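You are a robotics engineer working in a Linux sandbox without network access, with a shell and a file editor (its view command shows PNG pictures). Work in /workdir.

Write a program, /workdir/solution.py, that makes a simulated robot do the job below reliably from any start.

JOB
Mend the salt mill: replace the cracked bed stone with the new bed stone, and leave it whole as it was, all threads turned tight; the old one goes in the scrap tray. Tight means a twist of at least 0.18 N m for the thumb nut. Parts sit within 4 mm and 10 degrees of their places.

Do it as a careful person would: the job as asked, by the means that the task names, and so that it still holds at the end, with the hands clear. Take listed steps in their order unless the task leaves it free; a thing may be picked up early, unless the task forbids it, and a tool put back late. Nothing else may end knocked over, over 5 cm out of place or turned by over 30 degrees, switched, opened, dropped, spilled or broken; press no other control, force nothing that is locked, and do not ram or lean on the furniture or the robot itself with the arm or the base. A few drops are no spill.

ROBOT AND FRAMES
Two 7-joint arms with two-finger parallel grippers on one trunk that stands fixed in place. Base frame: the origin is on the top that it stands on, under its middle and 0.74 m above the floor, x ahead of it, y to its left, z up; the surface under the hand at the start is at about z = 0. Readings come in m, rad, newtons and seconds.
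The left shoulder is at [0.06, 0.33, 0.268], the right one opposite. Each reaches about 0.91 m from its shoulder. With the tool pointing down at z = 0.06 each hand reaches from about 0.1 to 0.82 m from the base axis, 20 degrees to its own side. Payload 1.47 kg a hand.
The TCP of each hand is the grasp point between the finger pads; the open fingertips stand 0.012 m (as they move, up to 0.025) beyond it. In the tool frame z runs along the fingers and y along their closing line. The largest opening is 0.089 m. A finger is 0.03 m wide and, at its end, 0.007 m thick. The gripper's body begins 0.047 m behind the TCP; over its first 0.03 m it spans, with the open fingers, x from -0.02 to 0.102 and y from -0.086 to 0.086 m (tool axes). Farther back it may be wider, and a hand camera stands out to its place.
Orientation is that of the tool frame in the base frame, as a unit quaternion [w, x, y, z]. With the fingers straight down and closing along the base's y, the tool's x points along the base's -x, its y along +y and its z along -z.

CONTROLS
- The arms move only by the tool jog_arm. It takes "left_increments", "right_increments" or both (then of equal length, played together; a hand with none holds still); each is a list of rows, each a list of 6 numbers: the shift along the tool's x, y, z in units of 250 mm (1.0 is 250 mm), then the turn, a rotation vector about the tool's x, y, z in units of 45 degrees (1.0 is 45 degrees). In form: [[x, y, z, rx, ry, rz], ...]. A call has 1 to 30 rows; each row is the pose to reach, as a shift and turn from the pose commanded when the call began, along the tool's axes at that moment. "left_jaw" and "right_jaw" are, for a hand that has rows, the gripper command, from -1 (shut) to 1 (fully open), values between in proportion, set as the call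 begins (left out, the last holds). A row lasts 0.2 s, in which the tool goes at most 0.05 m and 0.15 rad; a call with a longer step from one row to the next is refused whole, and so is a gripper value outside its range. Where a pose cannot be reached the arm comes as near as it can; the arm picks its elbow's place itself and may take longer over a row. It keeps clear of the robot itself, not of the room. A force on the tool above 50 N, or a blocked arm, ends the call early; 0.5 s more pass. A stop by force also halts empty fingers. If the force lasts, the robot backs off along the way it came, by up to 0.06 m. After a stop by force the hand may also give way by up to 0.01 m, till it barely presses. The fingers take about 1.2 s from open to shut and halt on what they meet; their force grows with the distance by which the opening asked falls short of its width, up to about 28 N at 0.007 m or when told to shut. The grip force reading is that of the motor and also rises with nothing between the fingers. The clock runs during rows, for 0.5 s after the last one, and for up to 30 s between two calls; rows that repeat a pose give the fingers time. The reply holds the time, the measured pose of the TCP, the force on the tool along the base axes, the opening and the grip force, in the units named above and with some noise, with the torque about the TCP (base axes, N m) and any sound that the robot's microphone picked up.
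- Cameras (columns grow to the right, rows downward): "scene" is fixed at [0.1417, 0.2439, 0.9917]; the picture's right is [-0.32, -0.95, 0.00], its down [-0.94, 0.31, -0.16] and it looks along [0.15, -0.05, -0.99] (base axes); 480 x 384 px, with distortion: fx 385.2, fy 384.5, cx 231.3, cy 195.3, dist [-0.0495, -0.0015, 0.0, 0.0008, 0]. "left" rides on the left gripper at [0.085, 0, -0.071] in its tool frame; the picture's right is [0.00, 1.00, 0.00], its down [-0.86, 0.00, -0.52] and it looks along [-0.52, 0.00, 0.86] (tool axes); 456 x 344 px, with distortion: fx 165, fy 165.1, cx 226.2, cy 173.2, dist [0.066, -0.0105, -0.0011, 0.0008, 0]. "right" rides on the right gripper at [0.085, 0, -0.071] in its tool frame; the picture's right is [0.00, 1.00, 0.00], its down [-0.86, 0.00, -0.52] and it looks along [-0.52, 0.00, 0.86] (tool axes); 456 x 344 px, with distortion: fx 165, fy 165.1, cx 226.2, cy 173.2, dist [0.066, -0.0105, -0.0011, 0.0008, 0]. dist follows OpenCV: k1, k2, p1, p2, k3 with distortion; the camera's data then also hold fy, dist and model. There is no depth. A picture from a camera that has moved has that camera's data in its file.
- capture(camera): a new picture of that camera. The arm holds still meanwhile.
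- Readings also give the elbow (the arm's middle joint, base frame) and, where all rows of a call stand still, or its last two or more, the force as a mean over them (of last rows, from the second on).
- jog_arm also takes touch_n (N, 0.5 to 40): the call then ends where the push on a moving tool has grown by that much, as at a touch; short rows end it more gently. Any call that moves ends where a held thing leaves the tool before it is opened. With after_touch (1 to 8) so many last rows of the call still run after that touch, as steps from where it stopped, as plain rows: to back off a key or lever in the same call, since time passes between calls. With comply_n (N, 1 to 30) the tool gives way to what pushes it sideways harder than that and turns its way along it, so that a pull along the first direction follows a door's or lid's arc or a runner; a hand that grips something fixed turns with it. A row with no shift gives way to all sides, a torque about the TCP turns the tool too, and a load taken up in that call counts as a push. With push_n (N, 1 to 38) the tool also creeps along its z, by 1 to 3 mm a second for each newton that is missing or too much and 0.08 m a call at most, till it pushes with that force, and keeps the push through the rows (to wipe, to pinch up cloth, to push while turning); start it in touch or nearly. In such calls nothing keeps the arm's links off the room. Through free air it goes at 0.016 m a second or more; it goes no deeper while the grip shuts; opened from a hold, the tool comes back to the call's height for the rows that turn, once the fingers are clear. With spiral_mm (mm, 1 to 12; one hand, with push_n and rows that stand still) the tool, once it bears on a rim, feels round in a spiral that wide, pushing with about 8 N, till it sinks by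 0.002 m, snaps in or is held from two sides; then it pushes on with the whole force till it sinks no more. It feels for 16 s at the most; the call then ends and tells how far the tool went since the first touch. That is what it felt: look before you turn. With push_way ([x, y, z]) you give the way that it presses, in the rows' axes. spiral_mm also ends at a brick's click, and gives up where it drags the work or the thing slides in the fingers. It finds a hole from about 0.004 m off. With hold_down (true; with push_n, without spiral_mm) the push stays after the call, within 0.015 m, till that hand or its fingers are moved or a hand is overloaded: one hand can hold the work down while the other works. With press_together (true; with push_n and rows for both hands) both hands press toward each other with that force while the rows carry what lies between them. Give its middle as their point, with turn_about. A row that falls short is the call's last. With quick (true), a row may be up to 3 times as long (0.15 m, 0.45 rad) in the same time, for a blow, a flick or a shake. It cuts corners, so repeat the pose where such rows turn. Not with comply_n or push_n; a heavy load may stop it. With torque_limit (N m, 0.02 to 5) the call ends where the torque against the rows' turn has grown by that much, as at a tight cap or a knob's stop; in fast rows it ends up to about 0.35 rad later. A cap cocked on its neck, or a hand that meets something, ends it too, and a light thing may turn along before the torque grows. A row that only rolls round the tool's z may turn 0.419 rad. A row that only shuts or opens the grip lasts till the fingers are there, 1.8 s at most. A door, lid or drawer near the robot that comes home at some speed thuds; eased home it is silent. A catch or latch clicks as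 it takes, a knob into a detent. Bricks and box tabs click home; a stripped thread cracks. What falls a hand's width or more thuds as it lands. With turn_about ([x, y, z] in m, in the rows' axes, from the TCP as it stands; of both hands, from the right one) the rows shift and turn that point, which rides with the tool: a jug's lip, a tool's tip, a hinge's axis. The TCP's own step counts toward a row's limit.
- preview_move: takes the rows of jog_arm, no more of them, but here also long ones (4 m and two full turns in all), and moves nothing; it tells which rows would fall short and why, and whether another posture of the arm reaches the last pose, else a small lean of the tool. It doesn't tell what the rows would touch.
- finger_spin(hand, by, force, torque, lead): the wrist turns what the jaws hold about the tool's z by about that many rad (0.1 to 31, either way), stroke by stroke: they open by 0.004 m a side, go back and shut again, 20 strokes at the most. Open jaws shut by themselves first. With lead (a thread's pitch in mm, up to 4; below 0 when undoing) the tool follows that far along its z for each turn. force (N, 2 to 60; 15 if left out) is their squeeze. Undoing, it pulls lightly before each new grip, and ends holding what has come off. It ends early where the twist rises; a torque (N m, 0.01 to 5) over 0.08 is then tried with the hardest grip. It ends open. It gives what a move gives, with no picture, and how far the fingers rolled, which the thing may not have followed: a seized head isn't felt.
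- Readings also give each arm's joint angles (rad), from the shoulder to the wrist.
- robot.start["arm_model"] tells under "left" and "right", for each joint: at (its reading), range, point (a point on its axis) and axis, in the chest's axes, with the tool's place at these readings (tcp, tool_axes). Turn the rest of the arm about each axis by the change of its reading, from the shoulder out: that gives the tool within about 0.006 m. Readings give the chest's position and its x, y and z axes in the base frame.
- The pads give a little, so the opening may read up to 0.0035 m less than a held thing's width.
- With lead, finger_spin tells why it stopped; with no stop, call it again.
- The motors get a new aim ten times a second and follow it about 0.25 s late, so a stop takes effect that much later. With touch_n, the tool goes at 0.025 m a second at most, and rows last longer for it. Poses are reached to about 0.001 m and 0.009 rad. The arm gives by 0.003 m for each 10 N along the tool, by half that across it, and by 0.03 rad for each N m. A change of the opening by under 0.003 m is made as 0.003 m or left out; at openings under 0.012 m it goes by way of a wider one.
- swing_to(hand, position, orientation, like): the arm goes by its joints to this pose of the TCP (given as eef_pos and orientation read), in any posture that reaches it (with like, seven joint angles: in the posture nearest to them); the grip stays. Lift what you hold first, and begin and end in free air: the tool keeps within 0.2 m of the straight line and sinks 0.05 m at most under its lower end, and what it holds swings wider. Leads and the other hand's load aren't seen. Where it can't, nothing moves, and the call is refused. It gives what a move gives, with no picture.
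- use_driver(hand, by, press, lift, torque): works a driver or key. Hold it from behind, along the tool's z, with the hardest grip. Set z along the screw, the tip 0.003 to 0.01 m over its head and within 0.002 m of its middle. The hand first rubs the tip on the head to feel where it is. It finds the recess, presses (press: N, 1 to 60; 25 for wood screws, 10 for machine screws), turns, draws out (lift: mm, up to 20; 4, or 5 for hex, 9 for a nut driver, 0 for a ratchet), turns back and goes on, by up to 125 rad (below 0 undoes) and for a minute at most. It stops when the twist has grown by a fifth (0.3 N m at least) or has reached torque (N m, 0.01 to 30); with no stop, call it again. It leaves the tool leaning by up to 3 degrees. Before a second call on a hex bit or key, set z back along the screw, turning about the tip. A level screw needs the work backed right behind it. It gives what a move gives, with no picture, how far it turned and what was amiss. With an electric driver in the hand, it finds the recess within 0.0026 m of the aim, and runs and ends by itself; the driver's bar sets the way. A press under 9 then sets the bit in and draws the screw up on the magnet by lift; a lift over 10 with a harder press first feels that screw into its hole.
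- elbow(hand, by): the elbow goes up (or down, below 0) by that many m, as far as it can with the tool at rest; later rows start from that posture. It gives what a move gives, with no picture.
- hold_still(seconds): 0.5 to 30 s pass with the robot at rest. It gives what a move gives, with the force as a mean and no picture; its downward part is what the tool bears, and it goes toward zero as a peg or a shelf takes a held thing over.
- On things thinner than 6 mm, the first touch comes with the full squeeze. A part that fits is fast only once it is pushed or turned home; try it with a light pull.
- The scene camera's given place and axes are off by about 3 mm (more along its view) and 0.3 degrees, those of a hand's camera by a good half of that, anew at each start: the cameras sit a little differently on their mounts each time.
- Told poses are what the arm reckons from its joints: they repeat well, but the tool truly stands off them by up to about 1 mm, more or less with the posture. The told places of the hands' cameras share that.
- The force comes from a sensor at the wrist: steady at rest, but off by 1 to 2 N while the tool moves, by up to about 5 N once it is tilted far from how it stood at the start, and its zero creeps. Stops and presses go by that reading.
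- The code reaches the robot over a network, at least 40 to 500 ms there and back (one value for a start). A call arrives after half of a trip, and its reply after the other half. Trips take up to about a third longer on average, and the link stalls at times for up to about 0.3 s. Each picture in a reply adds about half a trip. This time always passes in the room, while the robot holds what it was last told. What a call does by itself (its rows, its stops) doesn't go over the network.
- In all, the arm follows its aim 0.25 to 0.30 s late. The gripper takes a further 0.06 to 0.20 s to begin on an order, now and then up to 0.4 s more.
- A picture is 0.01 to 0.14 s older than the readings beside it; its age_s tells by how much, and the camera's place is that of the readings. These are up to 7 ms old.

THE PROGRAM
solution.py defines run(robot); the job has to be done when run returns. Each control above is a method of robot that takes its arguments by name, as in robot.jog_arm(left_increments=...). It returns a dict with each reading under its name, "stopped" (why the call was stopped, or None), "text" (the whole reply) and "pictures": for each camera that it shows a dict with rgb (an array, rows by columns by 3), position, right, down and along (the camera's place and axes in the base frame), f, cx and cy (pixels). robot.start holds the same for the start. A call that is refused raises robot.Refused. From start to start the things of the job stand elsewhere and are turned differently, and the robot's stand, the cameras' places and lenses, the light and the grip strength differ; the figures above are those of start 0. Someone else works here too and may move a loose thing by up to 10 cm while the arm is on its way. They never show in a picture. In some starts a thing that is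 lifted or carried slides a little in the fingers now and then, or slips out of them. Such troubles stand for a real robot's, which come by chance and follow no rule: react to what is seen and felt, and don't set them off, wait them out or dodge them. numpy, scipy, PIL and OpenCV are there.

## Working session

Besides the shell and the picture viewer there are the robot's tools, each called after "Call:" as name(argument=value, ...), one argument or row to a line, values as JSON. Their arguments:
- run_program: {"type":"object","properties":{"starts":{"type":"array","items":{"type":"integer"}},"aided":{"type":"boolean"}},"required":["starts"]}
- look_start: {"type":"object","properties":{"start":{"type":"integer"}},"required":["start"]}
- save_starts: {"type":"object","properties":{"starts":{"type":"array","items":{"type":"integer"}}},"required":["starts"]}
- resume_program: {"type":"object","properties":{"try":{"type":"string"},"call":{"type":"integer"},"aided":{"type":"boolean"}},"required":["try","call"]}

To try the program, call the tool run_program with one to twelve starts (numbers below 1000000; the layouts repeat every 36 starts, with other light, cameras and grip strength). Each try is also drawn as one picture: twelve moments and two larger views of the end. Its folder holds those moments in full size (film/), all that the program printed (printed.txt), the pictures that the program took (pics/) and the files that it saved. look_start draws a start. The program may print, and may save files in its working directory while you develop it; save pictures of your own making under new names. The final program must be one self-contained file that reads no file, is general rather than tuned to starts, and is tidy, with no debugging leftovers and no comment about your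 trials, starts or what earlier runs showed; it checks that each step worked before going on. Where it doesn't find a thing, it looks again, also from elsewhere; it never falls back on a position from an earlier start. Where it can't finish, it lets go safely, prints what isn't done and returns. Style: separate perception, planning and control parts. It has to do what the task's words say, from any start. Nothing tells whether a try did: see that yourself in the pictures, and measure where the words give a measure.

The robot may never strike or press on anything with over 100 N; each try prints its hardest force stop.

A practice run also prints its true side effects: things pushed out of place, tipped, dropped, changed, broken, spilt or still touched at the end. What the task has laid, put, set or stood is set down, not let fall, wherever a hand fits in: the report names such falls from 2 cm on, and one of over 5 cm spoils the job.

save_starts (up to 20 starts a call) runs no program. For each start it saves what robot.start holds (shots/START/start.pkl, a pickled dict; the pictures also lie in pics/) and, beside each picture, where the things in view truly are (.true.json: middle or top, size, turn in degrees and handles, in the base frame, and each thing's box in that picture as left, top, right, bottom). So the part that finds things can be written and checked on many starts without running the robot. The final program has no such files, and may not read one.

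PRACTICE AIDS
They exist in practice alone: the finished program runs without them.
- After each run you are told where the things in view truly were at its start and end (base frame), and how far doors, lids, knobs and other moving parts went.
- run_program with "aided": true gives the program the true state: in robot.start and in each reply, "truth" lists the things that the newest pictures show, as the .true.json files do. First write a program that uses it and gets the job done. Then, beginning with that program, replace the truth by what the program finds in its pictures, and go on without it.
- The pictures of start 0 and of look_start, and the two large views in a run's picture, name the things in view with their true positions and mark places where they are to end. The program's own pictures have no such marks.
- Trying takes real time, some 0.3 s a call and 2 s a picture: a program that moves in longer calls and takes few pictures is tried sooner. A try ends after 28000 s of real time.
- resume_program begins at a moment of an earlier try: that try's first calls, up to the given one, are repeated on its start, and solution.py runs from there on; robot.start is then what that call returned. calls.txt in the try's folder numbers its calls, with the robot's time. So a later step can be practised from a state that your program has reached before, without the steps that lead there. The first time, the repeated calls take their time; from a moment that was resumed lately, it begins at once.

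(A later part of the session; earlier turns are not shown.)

```bash
cd /workdir; cat src/c_plan.py
```

```text
# =============================================================================================
# Planning: where a hand can stand, and how it gets there without touching anything
# =============================================================================================


class Chain:
    """One arm's kinematics, for many postures at once."""
    LOCKED_SHOULDER = 0.55     # an upright upper arm, swivelled by a right angle, cannot follow a jog

    def __init__(self, model, chest):
        self.zero = np.array(model['at'])
        self.points = np.array(model['point']) + chest
        self.axes = np.array(model['axis']) / np.linalg.norm(model['axis'], axis=1, keepdims=True)
        self.tcp = np.array(model['tcp']) + chest
        self.tool = np.array(model['tool_axes']).T
        self.low, self.high = np.array(model['range']).T
        self.low[3], self.low[5] = 0.48, 0.15      # keeps off a straight elbow and a straight wrist
        self.foot = self.points[0, :2]

    def forward(self, q):
        """TCP, tool axes, and each joint's point and axis."""
        turn, shift = np.tile(np.eye(3), (len(q), 1, 1)), np.zeros((len(q), 3))
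        points, axes = [], []
        for i in range(7):
            points.append(turn @ self.points[i] + shift)
            axes.append(turn @ self.axes[i])
            turn = turn @ Rotation.from_rotvec(np.outer(q[:, i] - self.zero[i], self.axes[i])).as_matrix()
            shift = points[-1] - turn @ self.points[i]
        return turn @ self.tcp + shift, turn @ self.tool, np.stack(points, 1), np.stack(axes, 1)

    def solve(self, q, poses, steps, keep_swivel=False):
        """Least joint motion toward the poses, as the robot's own jog makes it. Also what is left."""
        q, wanted = np.array(q, float), attitude(poses)
        for _ in range(steps):
            tcp, tool, points, axes = self.forward(q)
            twist = Rotation.from_matrix(wanted @ tool.transpose(0, 2, 1)).as_rotvec()
            error = np.hstack([poses[:, :3] - tcp, 0.3 * twist])
            jacobian = np.concatenate([np.cross(axes, tcp[:, None] - points), 0.3 * axes], 2)
            if keep_swivel:
                jacobian[:, 2] = 0
            normal = jacobian.transpose(0, 2, 1) @ jacobian + 1e-5 * np.eye(6)
            step = (jacobian @ np.linalg.solve(normal, error[..., None]))[..., 0]
            q += step * np.minimum(1, 0.5 / (np.abs(step).max(1, keepdims=True) + 1e-9))
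        return q, np.linalg.norm(error, axis=1)

    def track(self, q, paths):
        """The postures along paths (N, steps, 5); NaN from where a path is lost."""
        postures, lost = [], np.zeros(len(paths), bool)
        q = np.broadcast_to(q, (len(paths), 7))
        for poses in paths.transpose(1, 0, 2):
            q, left = self.solve(q, poses, 4)
            lost |= (left > 0.002) | (np.hypot(np.sin(q[:, 1]), np.cos(q[:, 2])) < self.LOCKED_SHOULDER)
            postures.append(np.where(lost[:, None], np.nan, q))
        return np.stack(postures, 1)

    def postures(self, poses):
        """Elbow-up postures (swivels, N, 7) that reach the poses; NaN where there is none."""
        offset = poses[:, :2] - self.foot
        seed = np.tile([0.0, 0.0, 0.0, 2.2, 0.0, 1.0, 0.0], (len(poses), 1))
        seed[:, 0] = np.arctan2(offset[:, 1], offset[:, 0]) * self.axes[0, 2]
        found = [self.solve(seed, poses, 20, keep_swivel=True)]
        for way in (0.45, -0.45):
            q = found[0][0]
            for _ in range(3):
                found.append(self.solve(q + way * np.eye(7)[2], poses, 6, keep_swivel=True))
                q = found[-1][0]
        q = np.array([np.where(left[:, None] < 0.002, q, np.nan) for q, left in found])
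        q[..., 6] = wrap(q[..., 6])
        return q

    def balls(self, q, hand):
        """Balls (x, y, z, radius) that cover the arm from its upper link on; the hand's come last."""
        tcp, tool, points, axes = self.forward(q)
        shoulder, upper, elbow, wrist, flange = (points[:, i] for i in (0, 2, 3, 5, 6))
        forearm = axes[:, 4] * np.sign(np.sum(axes[:, 4] * (wrist - elbow), 1, keepdims=True))
        links = [(shoulder - 0.06 * axes[:, 1], 0.06), (0.7 * shoulder + 0.3 * upper - 0.05 * axes[:, 1], 0.06),
                 (0.35 * shoulder + 0.65 * upper, 0.065), (elbow, 0.08)]
        links += [(wrist - back * forearm, 0.06) for back in (0.27, 0.18, 0.09, 0.0)]
        links += [(flange - back * tool[:, :, 2], 0.05) for back in (0.097, 0.03)]
        centres = np.concatenate([np.stack([centre for centre, _ in links], 1),
                                  tcp[:, None] + hand[:, :3] @ tool.transpose(0, 2, 1)], 1)
        radii = np.r_[[radius for _, radius in links], hand[:, 3]]
        return np.concatenate([centres, np.broadcast_to(radii[:, None], centres.shape[:2] + (1,))], 2)


def hand_balls(gap):
    """Balls that cover a hand, in the tool's frame."""
    tip, half = fingertip(gap), gap / 2
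    balls = [(0, 0, -0.17, 0.045), (0.088, 0, -0.075, 0.022), (0.055, 0, -0.1, 0.02), (-0.04, 0, -0.12, 0.025)]
    for side in (1, -1):
        balls += [(x, side * (half + 0.004), tip - 0.004, 0.005) for x in (0.011, -0.011)]
        balls += [(0, side * (half + 0.006), tip - 0.028, 0.017), (0, side * (half + 0.02), tip - 0.06, 0.022),
                  (0, side * 0.025, -0.09, 0.04), (0, side * 0.015, -0.125, 0.042)]
    return np.array(balls)


def solid(place, top, ahead=0.0, half=(0.0, 0.0), radius=0.0):
    """An upright box with rounded corners, or a post, that stands on the table."""
    x, y, _, yaw = place[:4]
    return x + ahead * np.cos(yaw), y + ahead * np.sin(yaw), yaw, *half, radius, top


def distance_to(solids, balls):
    """The gaps (..., balls, solids) between balls and solids."""
    x, y, yaw, long, wide, radius, top = np.array(solids, np.float32).T
    bx, by, bz, size = np.moveaxis(balls.astype(np.float32), -1, 0)[..., None]
    along = np.abs((bx - x) * np.cos(yaw) + (by - y) * np.sin(yaw)) - long
    across = np.abs((by - y) * np.cos(yaw) - (bx - x) * np.sin(yaw)) - wide
    flat = np.hypot(np.maximum(along, 0), np.maximum(across, 0)) - radius
    return np.hypot(np.maximum(flat, 0), np.maximum(bz - top, 0)) - size


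class Room:
    """What is known to stand about, and where."""

    def __init__(self):
        self.feet = []             # of the arms
        self.mill = self.tray = self.leaflet = None
        self.places = {}           # of the parts that are not in a hand
        self.let_go_at = None      # the place where a part last left the fingers
        self.resting_arm = None    # its balls
        self.table = None          # a grid of (x, y, distance from clutter and from the table's edge)

    def is_on_axis(self, place):
        return self.mill is not None and np.linalg.norm(place[:2] - self.mill[:2]) < 0.012

    def is_mounted(self, part):
        return part in self.places and self.is_on_axis(self.places[part])

    def is_seated(self, part):
        if not self.is_mounted(part):
            return False
        error = self.places[part] - at_height(self.mill, part.seat)
        return abs(error[2]) < 0.006 and (part is not CRANK or abs(wrap(error[3])) < np.radians(10))

    def is_scrapped(self, part):
        if part not in self.places:
            return False
        offset = (self.places[part] - self.tray)[:3] @ turn_z(self.tray[3])
        return np.abs(offset[:2]).max() < TRAY_HALF - part.radius + 0.002

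    def ground(self, points):
        """The height of what a thing would lie on, at each of the points."""
        heights = np.zeros(points.shape[:-1])
        for place, half, top in ((self.tray, TRAY_HALF, TRAY_FLOOR), (self.mill, PLATE_HALF, PLATE_TOP), (self.mill, BASE_HALF, BASE_TOP)):
            if place is not None:
                heights = np.where(np.all(np.abs((points - place[:3]) @ turn_z(place[3]))[..., :2] < half, -1), top, heights)
        return heights

    def clutter_gap(self, balls):
        """The least gap between those of the balls (..., balls, 4) that hang low and any clutter."""
        if self.table is None:
            return np.inf
        cells = np.clip((balls[..., :2] - self.table[0, 0, :2]) / CELL + 0.5, 0, len(self.table) - 1).astype(int)
        gaps = self.table[cells[..., 0], cells[..., 1], 2] - balls[..., 3]
        return np.where(balls[..., 2] - balls[..., 3] < CLUTTER_TOP, gaps, np.inf).min(-1)

    def fixed_balls(self):
        """Balls that cover the robot's trunk and the feet of its arms."""
        feet = [(*foot, z, 0.06) for foot in self.feet for z in np.arange(0.02, 0.3, 0.06)]
        mast = [(-0.25 * (z - 0.11), 0, z, 0.018) for z in np.arange(0.14, 0.9, 0.03)]
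        return np.array([(0, 0, 0.03, 0.04), *((x, 0, 0.1, 0.028) for x in (0.05, 0.0, -0.04, -0.08)), *mast, *feet])

    def solids(self, ignore=()):
        """All solids but those of the things named; 'mill' takes in the parts that are on it."""
        origin = np.zeros(4)
        solids = [solid(origin, 0.07, radius=0.05), solid(origin, 0.115, -0.02, (0.09, 0.026))]
        solids += [solid(origin, z + 0.06, -0.25 * (z - 0.11), radius=0.025) for z in np.arange(0.14, 0.9, 0.1)]
        if self.mill is not None and 'mill' not in ignore:
            solids += [solid(self.mill, 0.008, half=PLATE_HALF), solid(self.mill, 0.03, half=(BASE_HALF, BASE_HALF)),
                       solid(self.mill[:4] - [0, 0, 0, np.pi / 2], 0.02, BASE_HALF, (0.022, 0.04)),
                       solid(self.mill, SPINDLE_TOP, radius=0.008)]
        if self.tray is not None and 'tray' not in ignore:
            solids.append(solid(self.tray, TRAY_RIM, half=(TRAY_HALF, TRAY_HALF)))
        if self.leaflet is not None:
            solids += [solid(self.leaflet, LEAFLET_HIGH * (k + 1) / 16, (front + LEAFLET_DEEP) / 2,
                             ((LEAFLET_DEEP - front) / 2, LEAFLET_HALF), 0.004)
                       for k, front in enumerate(np.arange(16) * LEAFLET_LEAN / 16)]         # as a stair
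        if self.leaflet is not None or self.mill is not None:
            solids.append(self.wall())
        for part, place in self.places.items():
            if part in ignore or 'mill' in ignore and self.is_mounted(part):
                continue
            if lean_of(place) > LEVEL:
                solids += [solid((x, y, 0, 0), z + radius, radius=radius) for *middle, radius in part.balls
                           for x, y, z in placed(np.array([middle]), place)]
                continue
            solids.append(solid(place, place[2] + part.height, radius=part.radius))
            if part is CRANK:
                solids += [solid(place, place[2] + part.height, KNOB_REACH / 2, (KNOB_REACH / 2, 0.007)),
                           solid(place, place[2] + KNOB_TOP, KNOB_REACH, radius=KNOB_RADIUS)]
        return solids

    def wall(self):
        """The wall runs square to the mill, behind the parts and the leaflet, or behind the least room that a leaflet needs."""
        if self.leaflet is None:
            yaw, corners = self.mill[3] + np.pi / 2, placed(np.array([[0, BASE_HALF + LEAFLET_DEEP, 0]]), self.mill)
        else:
            yaw = self.leaflet[3] - (0.0 if self.mill is None else wrap(4 * (self.leaflet[3] - self.mill[3])) / 4)
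            corners = placed(np.array([[LEAFLET_DEEP, y, 0] for y in (LEAFLET_HALF, -LEAFLET_HALF)]), self.leaflet)
        back = turn_z(yaw)[:, 0]
        behind = max([*corners @ back, *(place[:3] @ back + part.radius for part, place in self.places.items())])
        return solid((0, 0, 0, yaw), 2.0, behind + 1.0, (1.0, 3.0))

    def clearance(self, balls, ignore=()):
        """The least gap between an arm's balls (..., balls, 4) and anything else, the robot's own feet too."""
        gap = distance_to(self.solids(ignore), balls).min((-1, -2))
        columns = [solid((*foot, 0, 0), 0.32, radius=0.055) for foot in self.feet]
        gap = np.minimum(gap, distance_to(columns, balls[..., 8:, :]).min((-1, -2)))
        apart = np.linalg.norm(balls[..., None, :3] - self.resting_arm[:, :3], axis=-1)
        return np.minimum(gap, (apart - balls[..., None, 3] - self.resting_arm[:, 3] - 0.02).min((-1, -2)))


def grasp_poses(part, place, yaws=None, offset=None):
    """Hand poses that hold a part at a place. offset: the part from the TCP, along the hand's bearing."""
    if yaws is None:
        yaws = [place[3]] if part is CRANK else place[3] + np.arange(24) * np.pi / 12
    if offset is None:
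        offset = [-part.grip_ahead, 0.0, -part.grip_up]
    yaws = np.array(yaws, float)
    return np.column_stack([place[:3] - turn_z(yaws) @ offset, yaws, np.full(len(yaws), part.tilt)])


def righting_tilt(place, poses):
    """How far a hand that grips a part in these poses would have to lean to hold it upright."""
    up = axes_of(place)[:, 2]
    toward_camera = -turn_z(poses[..., 3])[..., 0] @ up
    return wrap(np.arctan2(toward_camera, up[2]) + poses[..., 4] - np.pi / 4) + np.pi / 4


def is_endwise(place, poses):
    """Whether the fingers close along a part's axis in these poses."""
    return np.abs(attitude(poses)[..., 1] @ axes_of(place)[:, 2]) > 0.7


def taking_poses(part, place, yaws=None):
    """Hand poses that take a part as it lies. One that lies over is taken by its barrel, or by its two ends."""
    if lean_of(place) < LEVEL:
        return grasp_poses(part, place, None if part is CRANK else yaws)

    def poses_about(middle, yaws, most_tilt, width, depth, behind):
        """depth, behind: of the middle, from the fingertips and from the pads' centre line."""
        poses = grasp_poses(part, np.r_[placed(middle[None], place)[0], place[3:]], yaws, np.zeros(3))
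        poses = np.vstack([poses * [1, 1, 1, 1, 0] + [0, 0, 0, 0, tilt] for tilt in (-most_tilt, 0.0, most_tilt)])
        poses[:, :3] -= attitude(poses) @ [-behind, 0.0, fingertip(width) - min(depth, poses[0, 2] - 0.006)]
        return poses
    up, (middle, radius) = axes_of(place)[:, 2], part.barrel
    if lean_of(place) < np.pi - LEVEL:
        yaws = np.arctan2(up[1], up[0]) + np.array([0, np.pi])
    poses = poses_about(middle, yaws, 0.175, 2 * radius, min(radius / 2, 0.012), 0.007)
    if part is CRANK or abs(up[2]) > 0.35:
        return poses
    return np.vstack([poses, poses_about(SHAPES[part].middle, yaws + np.pi / 2, 0.35, part.height, 0.028 - radius, 0.0)])


@dataclass
class Way:
    """A way to a pose over a target: jogged along a path, and then, if need be, swung to a pose."""
    cost: float
    target: np.ndarray
    path: np.ndarray
    posture: np.ndarray        # at its end
    swing: np.ndarray = None


class Planner:
    """Chooses poses, postures and paths for one arm."""
    LEAST_GAP, EASY_GAP = 0.004, 0.045
    SWING_COST = 2.5

    def __init__(self, chain, room):
        self.chain, self.room = chain, room
        self.barred = np.zeros((0, 5))     # poses that the arm has turned out not to reach
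        self.refused = np.zeros((0, 2, 7))     # the first and last postures of swings that the robot would not make

    def bar(self, pose):
        self.barred = np.vstack([self.barred, pose])

    def bar_swing(self, first, last):
        self.refused = np.vstack([self.refused, [[first, last]]])

    def strain(self, q, hand, ignore=()):
        """0 for postures (..., 7) with room to spare, more near things or joint limits, inf where barred."""
        flat = q.reshape(-1, 7)
        margin = np.minimum(flat - self.chain.low, self.chain.high - flat) - [0.05, 0.05, 0.05, 0.02, 0.05, 0.05, 0.1]
        fit = margin.min(1) > 0
        strain = np.full(len(flat), np.inf)
        if fit.any():
            balls = self.chain.balls(flat[fit], hand)
            gap = self.room.clearance(balls, ignore)
            tight = 3 * np.maximum(0, 1 - gap / self.EASY_GAP) + 1.5 * np.maximum(0, 1 - margin[fit].min(1) / 0.2)
            tight += 4 * np.maximum(0, 1 - self.room.clutter_gap(balls[:, -len(hand):]) / 0.02)
            strain[fit] = np.where(gap > self.LEAST_GAP, tight, np.inf)
        return strain.reshape(q.shape[:-1])

    def stances(self, targets, hover, hand, ignore=()):
        """For each target, the cost and posture of the best stance that can also rise to the hover height."""
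        q = self.chain.postures(targets)
        cost = self.strain(q, hand, ignore) + 0.6 * np.abs(np.nan_to_num(q[..., 2]))
        apart = targets[:, None] - self.barred
        failures = np.sum(np.hypot(np.linalg.norm(apart[..., :2], axis=2) / 0.03, wrap(apart[..., 3]) / 0.35) < 1, 1)
        cost += np.where(failures < 2, 5.0 * failures, np.inf)
        swivel, which = np.nonzero(np.isfinite(cost))
        if len(which):
            rise = np.linspace(targets[which], at_height(targets[which], hover), 3, axis=1)[:, 1:]
            cost[swivel, which] += 0.3 * self.strain(self.chain.track(q[swivel, which], rise), hand, ignore).max(1)
        return cost.min(0), q[cost.argmin(0), np.arange(len(targets))]

    def effort(self, resting_arm):
        """What the whole job would cost this arm, with the other one resting so."""
        room = self.room
        other, room.resting_arm = room.resting_arm, resting_arm
        grips = [(part, place, 'mill' if room.is_mounted(part) else part) for part, place in room.places.items()]
        total = 0.0
        for part, place, ignore in grips + [(OLD_STONE, room.tray, 'tray')]:
            cost, _ = self.stances(grasp_poses(part, place), part.hover, hand_balls(part.opening), [ignore])
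            total += min(cost.min(), 100.0 if ignore == 'mill' else 10.0)
        room.resting_arm = other
        return total + 6 * abs(np.linalg.norm(room.mill[:2] - self.chain.foot) - 0.4)

    def spin_range(self, q, pose, hand):
        """How far the hand can turn about the vertical over the mill: clockwise (below 0), and the other way."""
        step = np.array([-0.25, 0.25])
        paths = pose + np.multiply.outer(np.outer(step, np.arange(1, 26)), np.eye(5)[3])
        free = self.strain(self.chain.track(q, paths), hand, ['mill']) < 2.8
        return step * np.cumprod(free, 1).sum(1)

    def ways(self, q, pose, targets, hover, hand, ignore=(), extra_cost=0.0):
        """Ways from the present posture to the hover height over any of the targets, the best first."""
        cost, postures = self.stances(targets, hover, hand, ignore)
        extra_cost = np.broadcast_to(extra_cost, cost.shape)
        rank = cost + extra_cost + 0.2 * np.abs(np.nan_to_num(postures[:, 6]) - q[6])
        best = [i for i in np.argsort(rank)[:10] if np.isfinite(rank[i])]
        if not best:
            return []
        ways = self.jogged_ways(q, pose, targets[best], hover, hand, ignore, extra_cost[best])
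        for i in best[:4]:
            ways += self.swung_ways(q, pose, targets[i], postures[i], hover, hand, rank[i])
        return sorted(ways, key=lambda way: way.cost)

    def jogged_ways(self, q, pose, targets, hover, hand, ignore, extra_cost):
        share = np.linspace(0, 1, 13)
        slope = max(pose[2], hover) * (1 - share) + hover * share
        profiles = [slope, slope + 0.08 * np.sin(np.pi * share), np.maximum(slope, 0.26), np.maximum(slope, 0.36)]
        paths, extra = [], []
        for target, more in zip(targets, extra_cost):
            turn = wrap(target[3] - pose[3])
            for turn, heights, curved in product((turn, turn - np.copysign(2 * np.pi, turn)), profiles, (False, True)):
                paths.append(self.path(pose, np.r_[target[:3], pose[3] + turn, target[4]], heights, hover, curved))
                extra.append(more)
        paths = np.array(paths)
        postures = self.chain.track(q, paths)
        on_way = self.strain(postures[:, 2:-2], hand).max(1)
        at_end = self.strain(postures[:, -2:], hand, ignore).max(1)
        steps = np.abs(np.diff(paths, axis=1))
        seconds = np.maximum(np.linalg.norm(steps[..., :3], axis=2) / 0.22, steps[..., 3:].max(2) / 0.7).sum(1)
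        swivel = np.nan_to_num(postures[:, -1, 2])
        cost = at_end + 0.5 * on_way + 0.12 * seconds + 2 * swivel ** 2 + extra
        best = {*np.argsort(cost)[:8], *np.argsort(cost + 100 * paths[..., 2].max(1))[:4]}       # and the best low ones
        return [Way(cost[i], paths[i, -1], paths[i, 1:-2], postures[i, -3]) for i in best if np.isfinite(cost[i])]

    def path(self, start, end, heights, hover, curved):
        """Up, across at these heights (straight, or in an arc about the arm's foot), down to hover, and to the end."""
        across = at_height(np.linspace(start, end, len(heights)), heights)
        if curved:
            first, last = (complex(*(pose[:2] - self.chain.foot)) for pose in (start, end))
            arc = first * (last / first) ** np.linspace(0, 1, len(across))
            across[:, :2] = self.chain.foot + np.column_stack([arc.real, arc.imag])
        over = at_height(end, hover)
        return np.vstack([start, (start + across[0]) / 2, across, (across[-1] + over) / 2, over, (over + end) / 2, end])

    def swung_ways(self, q, pose, target, posture, hover, hand, cost):
        """A change of posture, made high up if it can be, because the tool's path is then the robot's own."""
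        levels = np.array([0.36, 0.28, 0.22, 0.0])
        firsts = at_height(np.tile(pose, (4, 1)), np.maximum(levels, pose[2]))
        lasts = at_height(np.tile(target, (4, 1)), np.maximum(levels, hover))
        rises = self.chain.track(q, np.linspace(pose, firsts, 5, axis=1))[:, -1]
        rises[firsts[:, 2] == pose[2]] = q
        ends = self.chain.track(posture, np.linspace(target, lasts, 5, axis=1))[:, -1]
        strain = self.strain(np.linspace(rises[:, None], ends[None], 14)[1:], hand).max(0)
        lowness = 6 * np.maximum(0, 0.3 - firsts[:, 2, None]) + 6 * np.maximum(0, 0.3 - lasts[:, 2])
        like_first, like_last = (np.abs(q[:, None] - self.refused[:, k]).max(2) < 0.5 for k, q in enumerate((rises, ends)))
        refusals = like_first @ (1 + 2 * like_last.T)
        total = cost + self.SWING_COST + 0.6 * strain + lowness + np.where(refusals < 3, 8.0 * refusals, np.inf)
        i, k = np.unravel_index(np.argmin(total), total.shape)
        return [Way(total[i, k], target, firsts[i, None], ends[k], lasts[k])] if np.isfinite(total[i, k]) else []

    def detours(self, q, pose, target, hand):
        """Ways to roomy poses, high up and at some distance, from which a target may be easier to get to."""
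        toward = np.arctan2(*((pose[:2] + target[:2]) / 2 - self.chain.foot)[::-1])
        stops = np.array([[*(self.chain.foot + radius * turn_z(toward + aside)[:2, 0]), 0.3, yaw, 0.0] for radius, aside, yaw
                          in product((0.3, 0.45), np.linspace(-1, 1, 5), pose[3] + np.arange(6) * np.pi / 3)])
        stops = stops[np.linalg.norm(stops[:, :3] - pose[:3], axis=1) > 0.05]
        return self.ways(q, pose, stops, 0.3, hand, extra_cost=4 * np.linalg.norm(stops[:, :2] - target[:2], axis=1))

    def ways_to_rest(self, q, pose, other_foot):
        """Ways up, in and round the arm's foot, to postures that leave the work and the other arm free."""
        bearing = np.arctan2(*(pose[:2] - self.chain.foot)[::-1])
        top, share = at_height(pose, 0.40), np.linspace(0, 1, 14)
        paths = []
        for sweep, radius, turn in product(np.radians(np.arange(-160, 161, 20)), (0.2, 0.3, 0.42), (-1.5, 0.0, 1.5)):
            arc = np.outer(share, [0, 0, 0, sweep + turn, -pose[4]]) + top
            arc[:, :2] = self.chain.foot + radius * turn_z(bearing + sweep * share)[:, :2, 0]
            paths.append(np.vstack([np.linspace(pose, arc[0], 5)[1:-1], arc]))
        paths, hand = np.array(paths), hand_balls(FULL_OPENING)
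        postures = self.chain.track(q, paths)
        on_way = self.strain(postures[:, 1:], hand).max(1) + 0.3 * np.abs(postures[:, -1] - q).max(1)
        free = np.isfinite(on_way)
        paths, reached, on_way = paths[free], postures[free, -1], on_way[free]
        loose = [place for part, place in self.room.places.items() if not self.room.is_mounted(part)]
        work = [solid(place, 0.6) for place in (self.room.mill, self.room.mill, self.room.tray, *loose, (*other_foot, 0, 0))]
        ways = []
        for swivel in (0.0, 1.2, -1.2, 2.2, -2.2) if len(paths) else ():     # turns the shoulder's housing aside
            last, left = self.chain.solve(reached + swivel * np.array([-1, 0, 1, 0, 0, 0, 0]), paths[:, -1], 12, True)
            gaps = distance_to(work, self.chain.balls(last, hand))
            cost = on_way + self.strain(np.linspace(reached, last, 6), hand).max(0) + np.where(left < 0.002, 0, np.inf)
            cost += 20 * np.maximum(0, 0.4 - gaps[:, 8:].min((1, 2))) + 40 * np.maximum(0, 0.18 - gaps[:, :8, :-1].min(1)).sum(1).clip(0, 0.3)
            ways += [Way(cost[i] + 1.5 * bool(swivel), paths[i, -1], paths[i], last[i], paths[i, -1] if swivel else None)
                     for i in np.argsort(cost)[:4] if np.isfinite(cost[i])]
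        return sorted(ways, key=lambda way: way.cost)

    def way_out(self, part, middle):
        """A short shift along the table that takes a part clear of other things, and toward the arm's easy reach."""
        shifts = 0.05 * turn_z(np.arange(16) * np.pi / 8)[:, :, 0]
        probes = np.insert((middle * [1, 1, 0] + np.multiply.outer([0.3, 1.0], shifts)), 3, part.radius, axis=2)
        gaps = distance_to(self.room.solids([part]), probes).min(2).clip(None, 0.06)
        reach = np.abs(np.linalg.norm(probes[1, :, :2] - self.chain.foot, axis=1) - 0.42)
        return shifts[np.argmax([3, 1] @ gaps - 0.5 * reach + np.minimum(self.room.clutter_gap(probes[1, :, None]), 0.1)), :2]

    def spots(self, part, taker_foot, tried):
        """Points of bare table where a part can wait without being in the way, and their costs: less near the mill.

        taker_foot: of the arm that will fetch it. tried: points that are not to be used again.
        """
        size, points = part.footprint, self.room.table[::2, ::2].reshape(-1, 3)
        points = points[points[:, 2] > size + 0.03]
        for middle, least, most in [(self.chain.foot, 0.25, 0.66), (taker_foot, 0.25, 0.66), *((spot, 0.03, 9) for spot in tried)]:
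            reach = np.linalg.norm(points[:, :2] - middle, axis=1)
            points = points[(reach > least) & (reach < most)]
        xy = points[:, :2]
        probes = np.column_stack([xy, np.zeros(len(xy)), np.full(len(xy), size)])
        gap = distance_to(self.room.solids([part]), probes).min(1)
        cost = np.linalg.norm(xy - self.room.mill[:2], axis=1) + 5 * np.maximum(0, 0.075 - gap)
        cost += 3 * np.maximum(0, 0.14 - points[:, 2])
        cost += 3 * np.maximum(0, 0.34 - np.linalg.norm(xy[:, None] - self.room.feet, axis=2).min(1))
        if NEW_STONE in self.room.places and not self.room.is_mounted(NEW_STONE):       # a leaning hand needs room
            cost += 3 * np.maximum(0, 0.13 + size - np.linalg.norm(xy - self.room.places[NEW_STONE][:2], axis=1))
        chosen = []
        for i in np.argsort(cost):
            if gap[i] > 0.03 and len(chosen) < 30 and np.all(np.linalg.norm(xy[i] - xy[chosen], axis=1) > 0.045):
                chosen.append(i)
        return xy[chosen], 8 * cost[chosen]
```

```bash
cd /workdir; sed -n 253,358p src/b_see.py
```

```text
        weights = [2.0 if colour == shape.main_colour else 1.0 for colour in shape.specks]
        points, facets = shape.halo
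        outside = 1.5 * mean(self.likeness(shape.main_colour), points, shape.facing(places, self.eye, facets).sum(2) == 1)
        return np.average(inside, 0, weights) - outside

    def outline(self, shape, place, others):
        """The marks of a shape that should show as edges: on its silhouette, and on its creases."""
        facing = shape.facing(place, self.eye)[shape.beside]
        marks = np.flatnonzero(facing.any(1) & (shape.creased | ~facing.all(1)))
        points = placed(shape.marks[marks], place)
        return marks[self.shows(points, [(shape, place), *others])]

    def edges(self, shape, place, reach, others):
        """Looks across a shape's outline, so many pixels to either side, for the picture's own edges.

        Gives the marks, the edges' pixels and normals, how far off they lie, the length of each, and its strength.
        """
        marks = self.outline(shape, place, others)
        if not len(marks):
            return None
        pixels = self.pixels(placed(shape.marks[marks], place))
        runs = self.pixels(placed(shape.marks[marks] + shape.runs[marks], place)) - pixels
        lengths = np.linalg.norm(runs, axis=1) + 1e-6
        normals = runs[:, ::-1] * [1, -1] / lengths[:, None]
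        steps = np.arange(-reach - 1.5, reach + 1.6, 0.5)
        across = pixels[:, None] + steps[:, None] * normals[:, None]
        strips = np.mean([self.sample(self.contrasts, across + share * runs[:, None]) for share in (-0.33, 0, 0.33)], 0)
        slopes = np.linalg.norm(strips[:, 4:] - strips[:, :-4], axis=2) / (strips[..., 2].mean(1, keepdims=True) + 30)
        before, here, after = slopes[:, :-2], slopes[:, 1:-1], slopes[:, 2:]
        appeal = np.sqrt(here) * (here >= np.maximum(before, after)) * np.exp(-(steps[3:-3] / reach) ** 2)
        best = np.arange(len(marks)), appeal.argmax(1)
        offsets = steps[3:-3][best[1]] + 0.25 * ((after - before) / (2 * here - before - after + 1e-9))[best].clip(-1, 1)
        strengths = (here ** 2 / (here ** 2 + 0.12 ** 2) * (appeal > 0))[best]
        return Edges(shape.marks[marks], pixels + offsets[:, None] * normals, normals, offsets, lengths, strengths)


def fit(shape, place, slack, views, others=(), reaches=(5, 3, 2, 2), mount_slack=np.zeros((0, 6))):
    """Moves a shape from a place till its outline lies on the views' edges.

    slack: rows of the likely changes of the place. With mount_slack, the error of the camera's mount is found too.
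    """
    changes, start = block_diag(slack, mount_slack), np.r_[place, np.zeros(6)]
    amounts = np.zeros(len(changes))
    for reach in reaches:
        state = start + amounts @ changes
        rows = [np.zeros((0, len(changes) + 2))]
        for view in views:
            edges = view.edges(shape, state[:6], reach, others)
            if edges:
                pixels = np.array([view.pixels(placed(edges.marks, state[:6] + nudge[:6]), view.error + nudge[6:])
                                   for nudge in (np.zeros(12), *changes / 100)])
                slopes = 100 * np.sum((pixels[1:] - pixels[0]) * edges.normals, 2)
                rows.append(np.column_stack([*slopes, edges.offsets, edges.strengths * np.minimum(edges.lengths / 4, 1)]))
        slopes, offsets, trust = np.split(np.vstack(rows), [-2, -1], 1)
        step = np.zeros((len(changes), 1))
        for scale in np.array([0.8, 0.5, 0.35, 0.25, 0.25]) * reach:
            weighted = slopes * trust / (1 + ((offsets - slopes @ step) / scale) ** 2) ** 2
            step = np.linalg.solve(weighted.T @ slopes + np.eye(len(changes)), weighted.T @ offsets - amounts[:, None])
        amounts += step[:, 0]
        views[0].error += step[:, 0] @ changes[:, 6:]
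    return place + amounts @ changes[:, :6]


def evidence(shape, place, views, others):
    """From 0 to 1, how well the views bear a place out: the shape must show, lie on edges, and stand out in its colour."""
    shown, found, length, inside, outside = 0.0, 0.0, 10.0, [], []
    for view in views:
        edges = view.edges(shape, place, 4, others)
        specks, facets = shape.specks[shape.main_colour]
        specks, halo = placed(specks[shape.facing(place, view.eye, facets)], place), placed(shape.halo[0], place)
        if edges is None or not len(specks):
            continue
        found += (edges.strengths * np.exp(-0.5 * (edges.offsets / 2) ** 2)) @ edges.lengths
        length += edges.lengths.sum()
        shown += np.mean(view.shows(specks, others))
        specks = specks[view.shows(specks, [(shape, place), *others])]
        halo = halo[view.shows(halo, others) & ~shape.hides(place, view.eye, 2 * halo - view.eye)]
        inside += list(view.sample(view.likeness(shape.main_colour), view.pixels(specks)))
        outside += list(view.sample(view.likeness(shape.main_colour), view.pixels(halo)))
    contrast = sum(inside) / (len(inside) + 1) - sum(outside) / (len(outside) + 1)
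    return found / length * min(1.0, shown / 0.7) * min(1.0, contrast / 0.65)


def guesses(shape, places, views, others, count=4):
    """Yields the few places, each near one of those given, where the views most resemble a shape."""
    masks = [view.mask(others) for view in views]

    def scores(places):
        return np.concatenate([sum(view.resemblance(shape, some, mask) for view, mask in zip(views, masks))
                               for some in np.array_split(places, len(places) // 2000 + 1)])

    def middles(places):
        return placed(shape.middle[None], places)[:, 0]
    chance, merit = np.random.default_rng(0), scores(places) if len(places) else np.zeros(1)
    for _ in range(count):
        if merit.max() <= 0:
            return
        best = places[merit.argmax(), None]
        merit[np.linalg.norm(middles(places) - middles(best), axis=1) < shape.berth] = 0
        for shift, turn, quarters in ((1.0, 0.2, 4), (0.6, 0.1, 1), (0.3, 0.05, 1)):
            trials = np.tile(best, (300, 1))
            trials[1:, 3] += chance.normal(0, turn, 299) + chance.integers(quarters, size=299) * np.pi / 2
            trials[:, :3] += middles(best) - middles(trials)
            trials[1:, :2] += chance.normal(0, shift * shape.spacing, (299, 2))
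            best = trials[scores(trials).argmax(), None]
        yield best[0]
```

```bash
cd /workdir; sed -n 1,360p src/d_control.py
```

```text
# =============================================================================================
# Control: the arms' moves, and the steps of the job
# =============================================================================================


class Mishap(Exception):
    """A step went wrong; a fresh attempt may mend it."""


class OutOfReach(Mishap):
    """The working arm can't do what is needed; the other one may."""


class Arm:
    """One arm's readings and its plain moves."""
    STEP, TURN, ROLL = 0.045, 0.135, 0.40      # in a row: shift, turn, and turn about the tool's own axis

    def __init__(self, robot, side, room):
        self.robot, self.side, self.room = robot, side, room
        self.chain = Chain(robot.start['arm_model'][side], np.array(robot.start['chest position']))
        self.planner = Planner(self.chain, room)
        self.held = None
        self.grasp = None          # the held part's position and axes in the tool's frame
        self.width = None          # of the held part between the pads
        self.tilt = None           # of the hand when it puts the held part down
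        self.idle_twist = 0.0      # the wrist's torque about the vertical, as it read before the last grip
        self.askew = False         # whether the held part has to be put down and taken afresh
        self.read(robot.start)
        self.aim = self.position, self.axes        # the pose commanded, which rows are reckoned from

    def read(self, reply):
        self.position = np.array(reply[f'{self.side}_eef_pos'])
        self.axes = Rotation.from_quat(np.roll(reply[f'{self.side}_orientation'], -1)).as_matrix()
        self.q = np.array(reply[f'{self.side}_joint angles'])
        self.gap = reply[f'{self.side}_finger_gap']
        self.twist = reply[f'{self.side}_wrist_torque'][2]

    @property
    def pose(self):
        return pose_of(self.position, self.axes)

    @property
    def held_place(self):
        position, axes = self.grasp
        return place_of(self.position + self.axes @ position, self.axes @ axes)

    @held_place.setter
    def held_place(self, place):
        self.grasp = (place[:3] - self.position) @ self.axes, self.axes.T @ axes_of(place)

    @property
    def hold(self):
        """The held part's place from the TCP and along the hand's bearing, when the hand leans to put it down."""
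        return place_of(*(attitude([0, 0, 0, 0, self.tilt]) @ own for own in self.grasp))

    @property
    def depth(self):
        """How far the held part then reaches below the TCP."""
        return -placed(SHAPES[self.held].corners[:, 0], self.hold)[:, 2].min()

    def hand(self, gap=None):
        """Balls that cover the hand and the part in it, in the tool's frame."""
        load = [(*self.grasp[0] + self.grasp[1] @ middle, radius) for *middle, radius in (self.held.balls if self.held else ())]
        return np.vstack([hand_balls(gap or self.gap), *load])

    def balls(self):
        return self.chain.balls(self.q[None], hand_balls(self.gap))[0]

    def order(self, control, **arguments):
        try:
            reply = getattr(self.robot, control)(**arguments)
        except self.robot.Refused as refusal:
            raise Mishap(f'{control} was refused: {refusal}') from None
        self.read(reply)
        return reply

    def rows(self, poses):
        position, axes = self.aim
        turns = Rotation.from_matrix(axes.T @ attitude(poses)).as_rotvec()
        for before, turn in zip(turns, turns[1:]):
            if np.linalg.norm(turn - before) > np.pi:
                turn *= 1 - 2 * np.pi / (np.linalg.norm(turn) + 1e-9)
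        return np.hstack([(poses[:, :3] - position) @ axes / 0.25, turns / (np.pi / 4)])

    def jog(self, rows, opening=None, **options):
        """Plays rows; tells whether they were stopped. Raises if the held part is gone."""
        options[f'{self.side}_increments'] = rows.tolist()
        if opening is not None:
            options[f'{self.side}_jaw'] = float(np.clip(2 * opening / FULL_OPENING - 1, -1, 1))
        stopped = bool(self.order('jog_arm', **options)['stopped'])
        position, axes = self.aim
        self.settle(position + axes @ rows[-1, :3] * 0.25, axes @ Rotation.from_rotvec(rows[-1, 3:] * np.pi / 4).as_matrix())
        if self.held and self.gap < self.width - 0.005:
            part = self.held
            self.release(part.opening)
            raise Mishap(f'the {part.name} left the fingers')
        return stopped

    def settle(self, position, axes):
        """The pose commanded lies between the one asked for and the one reached, or at the latter after a stop."""
        shift, twist = position - self.position, Rotation.from_matrix(axes @ self.axes.T).as_rotvec()
        self.aim = (self.position + 0.65 * shift * (np.abs(shift) < 0.0015),
                    Rotation.from_rotvec(0.65 * twist * (np.abs(twist).max() < 0.02)).as_matrix() @ self.axes)

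    def follow(self, path, opening=None, step=STEP, **options):
        """Goes along poses at an even pace; tells whether it was stopped."""
        path = np.vstack([pose_of(*self.aim), path])
        path[:, 3] = np.unwrap(path[:, 3])
        legs = np.diff(path, axis=0)
        rows = np.maximum(np.linalg.norm(legs[:, :3], axis=1) / step, np.linalg.norm(legs[:, 3:], axis=1) / self.TURN)
        clock = np.r_[0, np.cumsum(rows + 1e-6)]
        ticks = np.linspace(0, clock[-1], int(clock[-1]) + 2)[1:]
        poses = np.column_stack([np.interp(ticks, clock, column) for column in path.T])
        return any(self.jog(self.rows(some), opening, **options) for some in np.array_split(poses, len(poses) // 29 + 1))

    def is_at(self, pose):
        error = self.pose - pose
        return np.linalg.norm(error[:3]) < 0.003 and max(abs(wrap(error[3])), abs(error[4])) < 0.04

    def arrive(self, pose):
        """Makes up for any lag at the end of a move. The planner is told of a pose that can't be reached."""
        if not self.is_at(pose) and (self.follow(pose, step=0.02) or not self.is_at(pose)):
            self.planner.bar(pose)
            raise Mishap('the arm fell short of a pose')

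    def move(self, path, opening=None, step=STEP):
        """Goes through free air."""
        if self.follow(path, opening, step):
            raise Mishap('the arm was stopped on its way')
        self.arrive(np.atleast_2d(path)[-1])

    def feel(self, pose, force=4.0):
        """Goes gently toward a pose; tells whether it touched something."""
        touched = self.follow(pose, step=0.005, touch_n=force)
        if not touched and np.linalg.norm(self.position - pose[:3]) > 0.006:
            self.planner.bar(pose)
            raise Mishap('the arm fell short of a pose')
        return touched

    def rise(self, z, step=STEP):
        if self.position[2] < z - 0.003:
            self.move(at_height(pose_of(*self.aim), z), step=step)

    def can_follow(self, path):
        try:
            return 'fall short' not in self.robot.preview_move(**{f'{self.side}_increments': self.rows(path).tolist()})['text']
        except self.robot.Refused:
            return False

    def go(self, way, opening=None):
        """Takes a planned way; tells whether the robot made all of it."""
        self.move(way.path, opening)
        if way.swing is None:
            return True
        try:
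            self.order('swing_to', hand=self.side, position=way.swing[:3].tolist(), like=way.posture.tolist(),
                       orientation=np.roll(Rotation.from_matrix(attitude(way.swing)).as_quat(), 1).tolist())
        except Mishap:
            self.planner.bar_swing(self.q, way.posture)
            return False
        self.settle(way.swing[:3], attitude(way.swing))
        if not self.is_at(way.swing):
            raise Mishap('the arm was stopped on its way')
        return True

    def best_way(self, ways):
        """The best of the ways that the robot foresees it can follow, or None. A part is carried low if it can be."""
        ways = sorted(ways, key=lambda way: way.cost + 18 * way.path[:, 2].max() * bool(self.held))
        return next((way for way in ways[:6]
                     if self.can_follow(np.vstack([way.path, way.target]) if way.swing is None else way.path)), None)

    def go_any(self, ways):
        if way := self.best_way(ways):
            self.go(way)

    def roll(self, angle, lead=0.0, rate=ROLL, **options):
        """Turns the upright hand anticlockwise, rising by lead for each turn. Gives the angle made, and any stop."""
        turns = np.linspace(0, angle, int(abs(angle) / rate) + 2)[1:]
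        rows = np.outer(turns, [0, 0, -lead / (2 * np.pi) / 0.25, 0, 0, -4 / np.pi])
        q, yaw = self.q, self.pose[3]
        stopped = self.jog(rows, **options)
        roughly = self.chain.forward(q[None])[3][0, :, 2] @ (self.q - q)
        return roughly + wrap(self.pose[3] - yaw - roughly), stopped

    def tighten(self, angle, twist):
        """Turns clockwise in small steps, till the held part bears a twist at rest. Gives the angle made, and whether it does."""
        made = 0.0
        for _ in range(int(angle / 0.06) + 1):
            made += self.roll(-0.06, PITCH)[0]
            if self.twist - self.idle_twist > twist:
                return made, True
        return made, False

    def search_hole(self, force):
        """Presses straight down and feels round until the held part sinks."""
        self.jog(np.zeros((2, 6)), push_n=force, spiral_mm=4, push_way=(-self.aim[1][2]).tolist())
        self.aim = self.position, self.axes

    def grip(self, part, place):
        askew, self.idle_twist = lean_of(place) > LEVEL, self.twist
        middle, width, self.tilt = part.barrel[0], part.width, part.tilt
        if is_endwise(place, self.pose):
            middle, width, self.tilt = SHAPES[part].middle, part.height, 0.0
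        elif askew:
            width, self.tilt = 2 * part.barrel[1], np.clip(righting_tilt(place, self.pose), 0, MOST_TILT)
        self.jog(np.zeros((1, 6)), 0.0)
        if abs(self.gap - width) > 0.0045:
            self.release(part.opening)
            raise Mishap(f'the fingers did not close on the {part.name}')
        self.held, self.width, self.askew, self.held_place = part, self.gap, askew, place
        position, axes = self.grasp
        position[1] = -(axes @ middle)[1]      # the fingers have centred it

    def release(self, opening):
        if self.held:
            self.held, self.room.let_go_at = None, self.held_place
        self.jog(np.zeros((1, 6)), opening)


class Job:
    """The steps of the job. Each checks its own result and raises a Mishap if that is amiss."""
    ATTEMPTS = 7
    TOP_OF_THINGS = 0.07       # the tallest loose thing on the table stays under this height
    THREAD_TURNS = THREAD_LENGTH / PITCH

    def __init__(self, robot):
        self.robot = robot
        self.room = Room()
        self.arm, self.other = (Arm(robot, side, self.room) for side in ('left', 'right'))
        self.room.feet = [self.arm.chain.foot, self.other.chain.foot]
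        self.room.resting_arm = self.other.balls()
        self.eyes = Eyes(self.room)
        self.fitter = None         # the arm that has measured the mill, and so does all work on it
        self.fallen = set()        # parts that may not be upright
        self.overviews = []        # the views that the things were first found in
        self.tried = []            # spots on the table where a part could not be put down
        self.stance = {}           # the hand's yaw that each seat on the mill was emptied with

    def steps(self):
        steps = [('find the things', self.survey), ('measure the mill', self.get_ready)]
        steps += [(f'take the {part.name} off', partial(self.move, part, self.lay_aside))
                  for part in (NUT, CRANK, HOPPER, RUNNER)]
        steps += [(f'scrap the {OLD_STONE.name}', partial(self.move, OLD_STONE, self.scrap))]
        steps += [(f'fit the {part.name}', partial(self.move, part, self.mount)) for part in (NEW_STONE, RUNNER, HOPPER, CRANK)]
        return steps + [(f'screw the {NUT.name} tight', partial(self.move, NUT, self.screw_on)),
                        ('take the hand clear', self.stand_clear)]

    def attempt(self, step):
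        """Does a step, afresh after each mishap; tells whether it is done."""
        for _ in range(self.ATTEMPTS):
            try:
                step()
                return True
            except Mishap as mishap:
                print(f'Mishap: {mishap}.')
                self.back_off()
        return False

    def back_off(self):
        """Straight up, to where the planned ways begin."""
        arm = self.arm
        with suppress(Mishap):
            if arm.held in self.room.places:
                arm.release(NUT.opening)
            arm.rise((arm.held or NUT).hover, step=0.01)

    def give_up(self):
        """Sets down what is held and takes the hand clear."""
        if self.arm.held:
            self.attempt(lambda: self.arm.held and self.lay_aside(self.arm.held))
        if self.arm.held:
            with suppress(Mishap):
                self.arm.feel(at_height(self.arm.pose, 0.02))
                self.arm.release(FULL_OPENING)
        self.attempt(self.stand_clear)

    def stand_clear(self):
        arm = self.arm
        arm.rise(NUT.hover)
        arm.go_any(arm.planner.detours(arm.q, arm.pose, arm.pose, arm.hand()))

    # ---- getting about, and looking ---------------------------------------------------------

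    def swap_arms(self):
        self.arm, self.other = self.other, self.arm
        self.room.resting_arm = self.other.balls()

    def travel(self, targets, hover, ignore=(), extra_cost=0.0, opening=None):
        """Brings the hand to the hover height over the best of the targets, and gives that one."""
        arm = self.arm
        hand = arm.hand(opening)
        for _ in range(6):
            if not np.isfinite(arm.planner.stances(targets, hover, hand, ignore)[0]).any():
                break
            way = arm.best_way(arm.planner.ways(arm.q, arm.pose, targets, hover, hand, ignore, extra_cost))
            if way is None:
                arm.go_any(arm.planner.detours(arm.q, arm.pose, targets[0], hand))
            elif arm.go(way, opening):
                if not arm.is_at(at_height(way.target, hover)):
                    arm.move(at_height(way.target, hover))
                if arm.can_follow(way.target[None]):
                    return way.target
                arm.planner.bar(way.target)
        raise OutOfReach(f'the {arm.side} arm has no clear way to where it is needed')

    def ways_to_rest(self):
        return self.arm.planner.ways_to_rest(self.arm.q, self.arm.pose, self.other.chain.foot)

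    def hand_over(self):
        """Takes the working arm out of the way, and goes on with the other."""
        self.arm.go_any(self.ways_to_rest())
        self.swap_arms()

    def choose_arm(self):
        """Goes on with the arm that has the easier job once the other is out of its way."""
        efforts = []
        for _ in range(2):
            rest = [way.posture for way in self.ways_to_rest()] + [self.arm.q]
            efforts.append(self.other.planner.effort(self.arm.chain.balls(rest[0][None], hand_balls(FULL_OPENING))[0]))
            self.swap_arms()
        if efforts[1] < efforts[0]:
            self.swap_arms()
        self.hand_over()

    def view(self, camera, picture):
        balls = np.vstack([self.arm.balls(), self.other.balls(), self.room.fixed_balls()])
        hand = held = None
        for arm in (self.arm, self.other):
            if arm.side == camera:
                hand = fingers(arm.gap), place_of(arm.position, arm.axes)
                held = arm.held and (SHAPES[arm.held], arm.held_place)
        return View(picture, self.eyes.errors[camera], balls, hand, held)

    def look(self, camera=None):
        camera = camera or self.arm.side
        return self.view(camera, self.robot.capture(camera=camera)['pictures'][camera])

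    def look_round(self, middle):
        """Yields views of the table: of a point from three sides, then of the ground round it."""
        aims = [(middle, self.arm.pose[3] + k * 2 * np.pi / 3 + np.linspace(-0.8, 0.8, 5)) for k in range(3)]
        aims += [(middle + 0.25 * turn_z(k * np.pi / 3)[:2, 0], np.arange(12) * np.pi / 6) for k in range(6)]
        for point, yaws in aims:
            height = 0.38 if self.room.leaflet is None else 0.26
            targets = np.array([[*(point - 0.03 * turn_z(yaw)[:2, 0]), height, yaw, 0.0] for yaw in yaws])
            try:
                self.travel(targets, height, opening=None if self.arm.held else FULL_OPENING)
            except Mishap:
                continue
            yield self.look()

    def survey_views(self):
        """Yields the first pictures, then views all round from where the hands stand, then from farther off."""
        yield [self.view(camera, picture) for camera, picture in self.robot.start['pictures'].items()]
        for _ in range(2):
            for _ in range(2):
                with suppress(Mishap):
                    self.travel(at_height(self.arm.pose + [[0, 0, 0, 2 * np.pi / 3, 0]], 0.38), 0.38)
                    yield [self.look()]
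            self.swap_arms()
        for _ in range(2):
```

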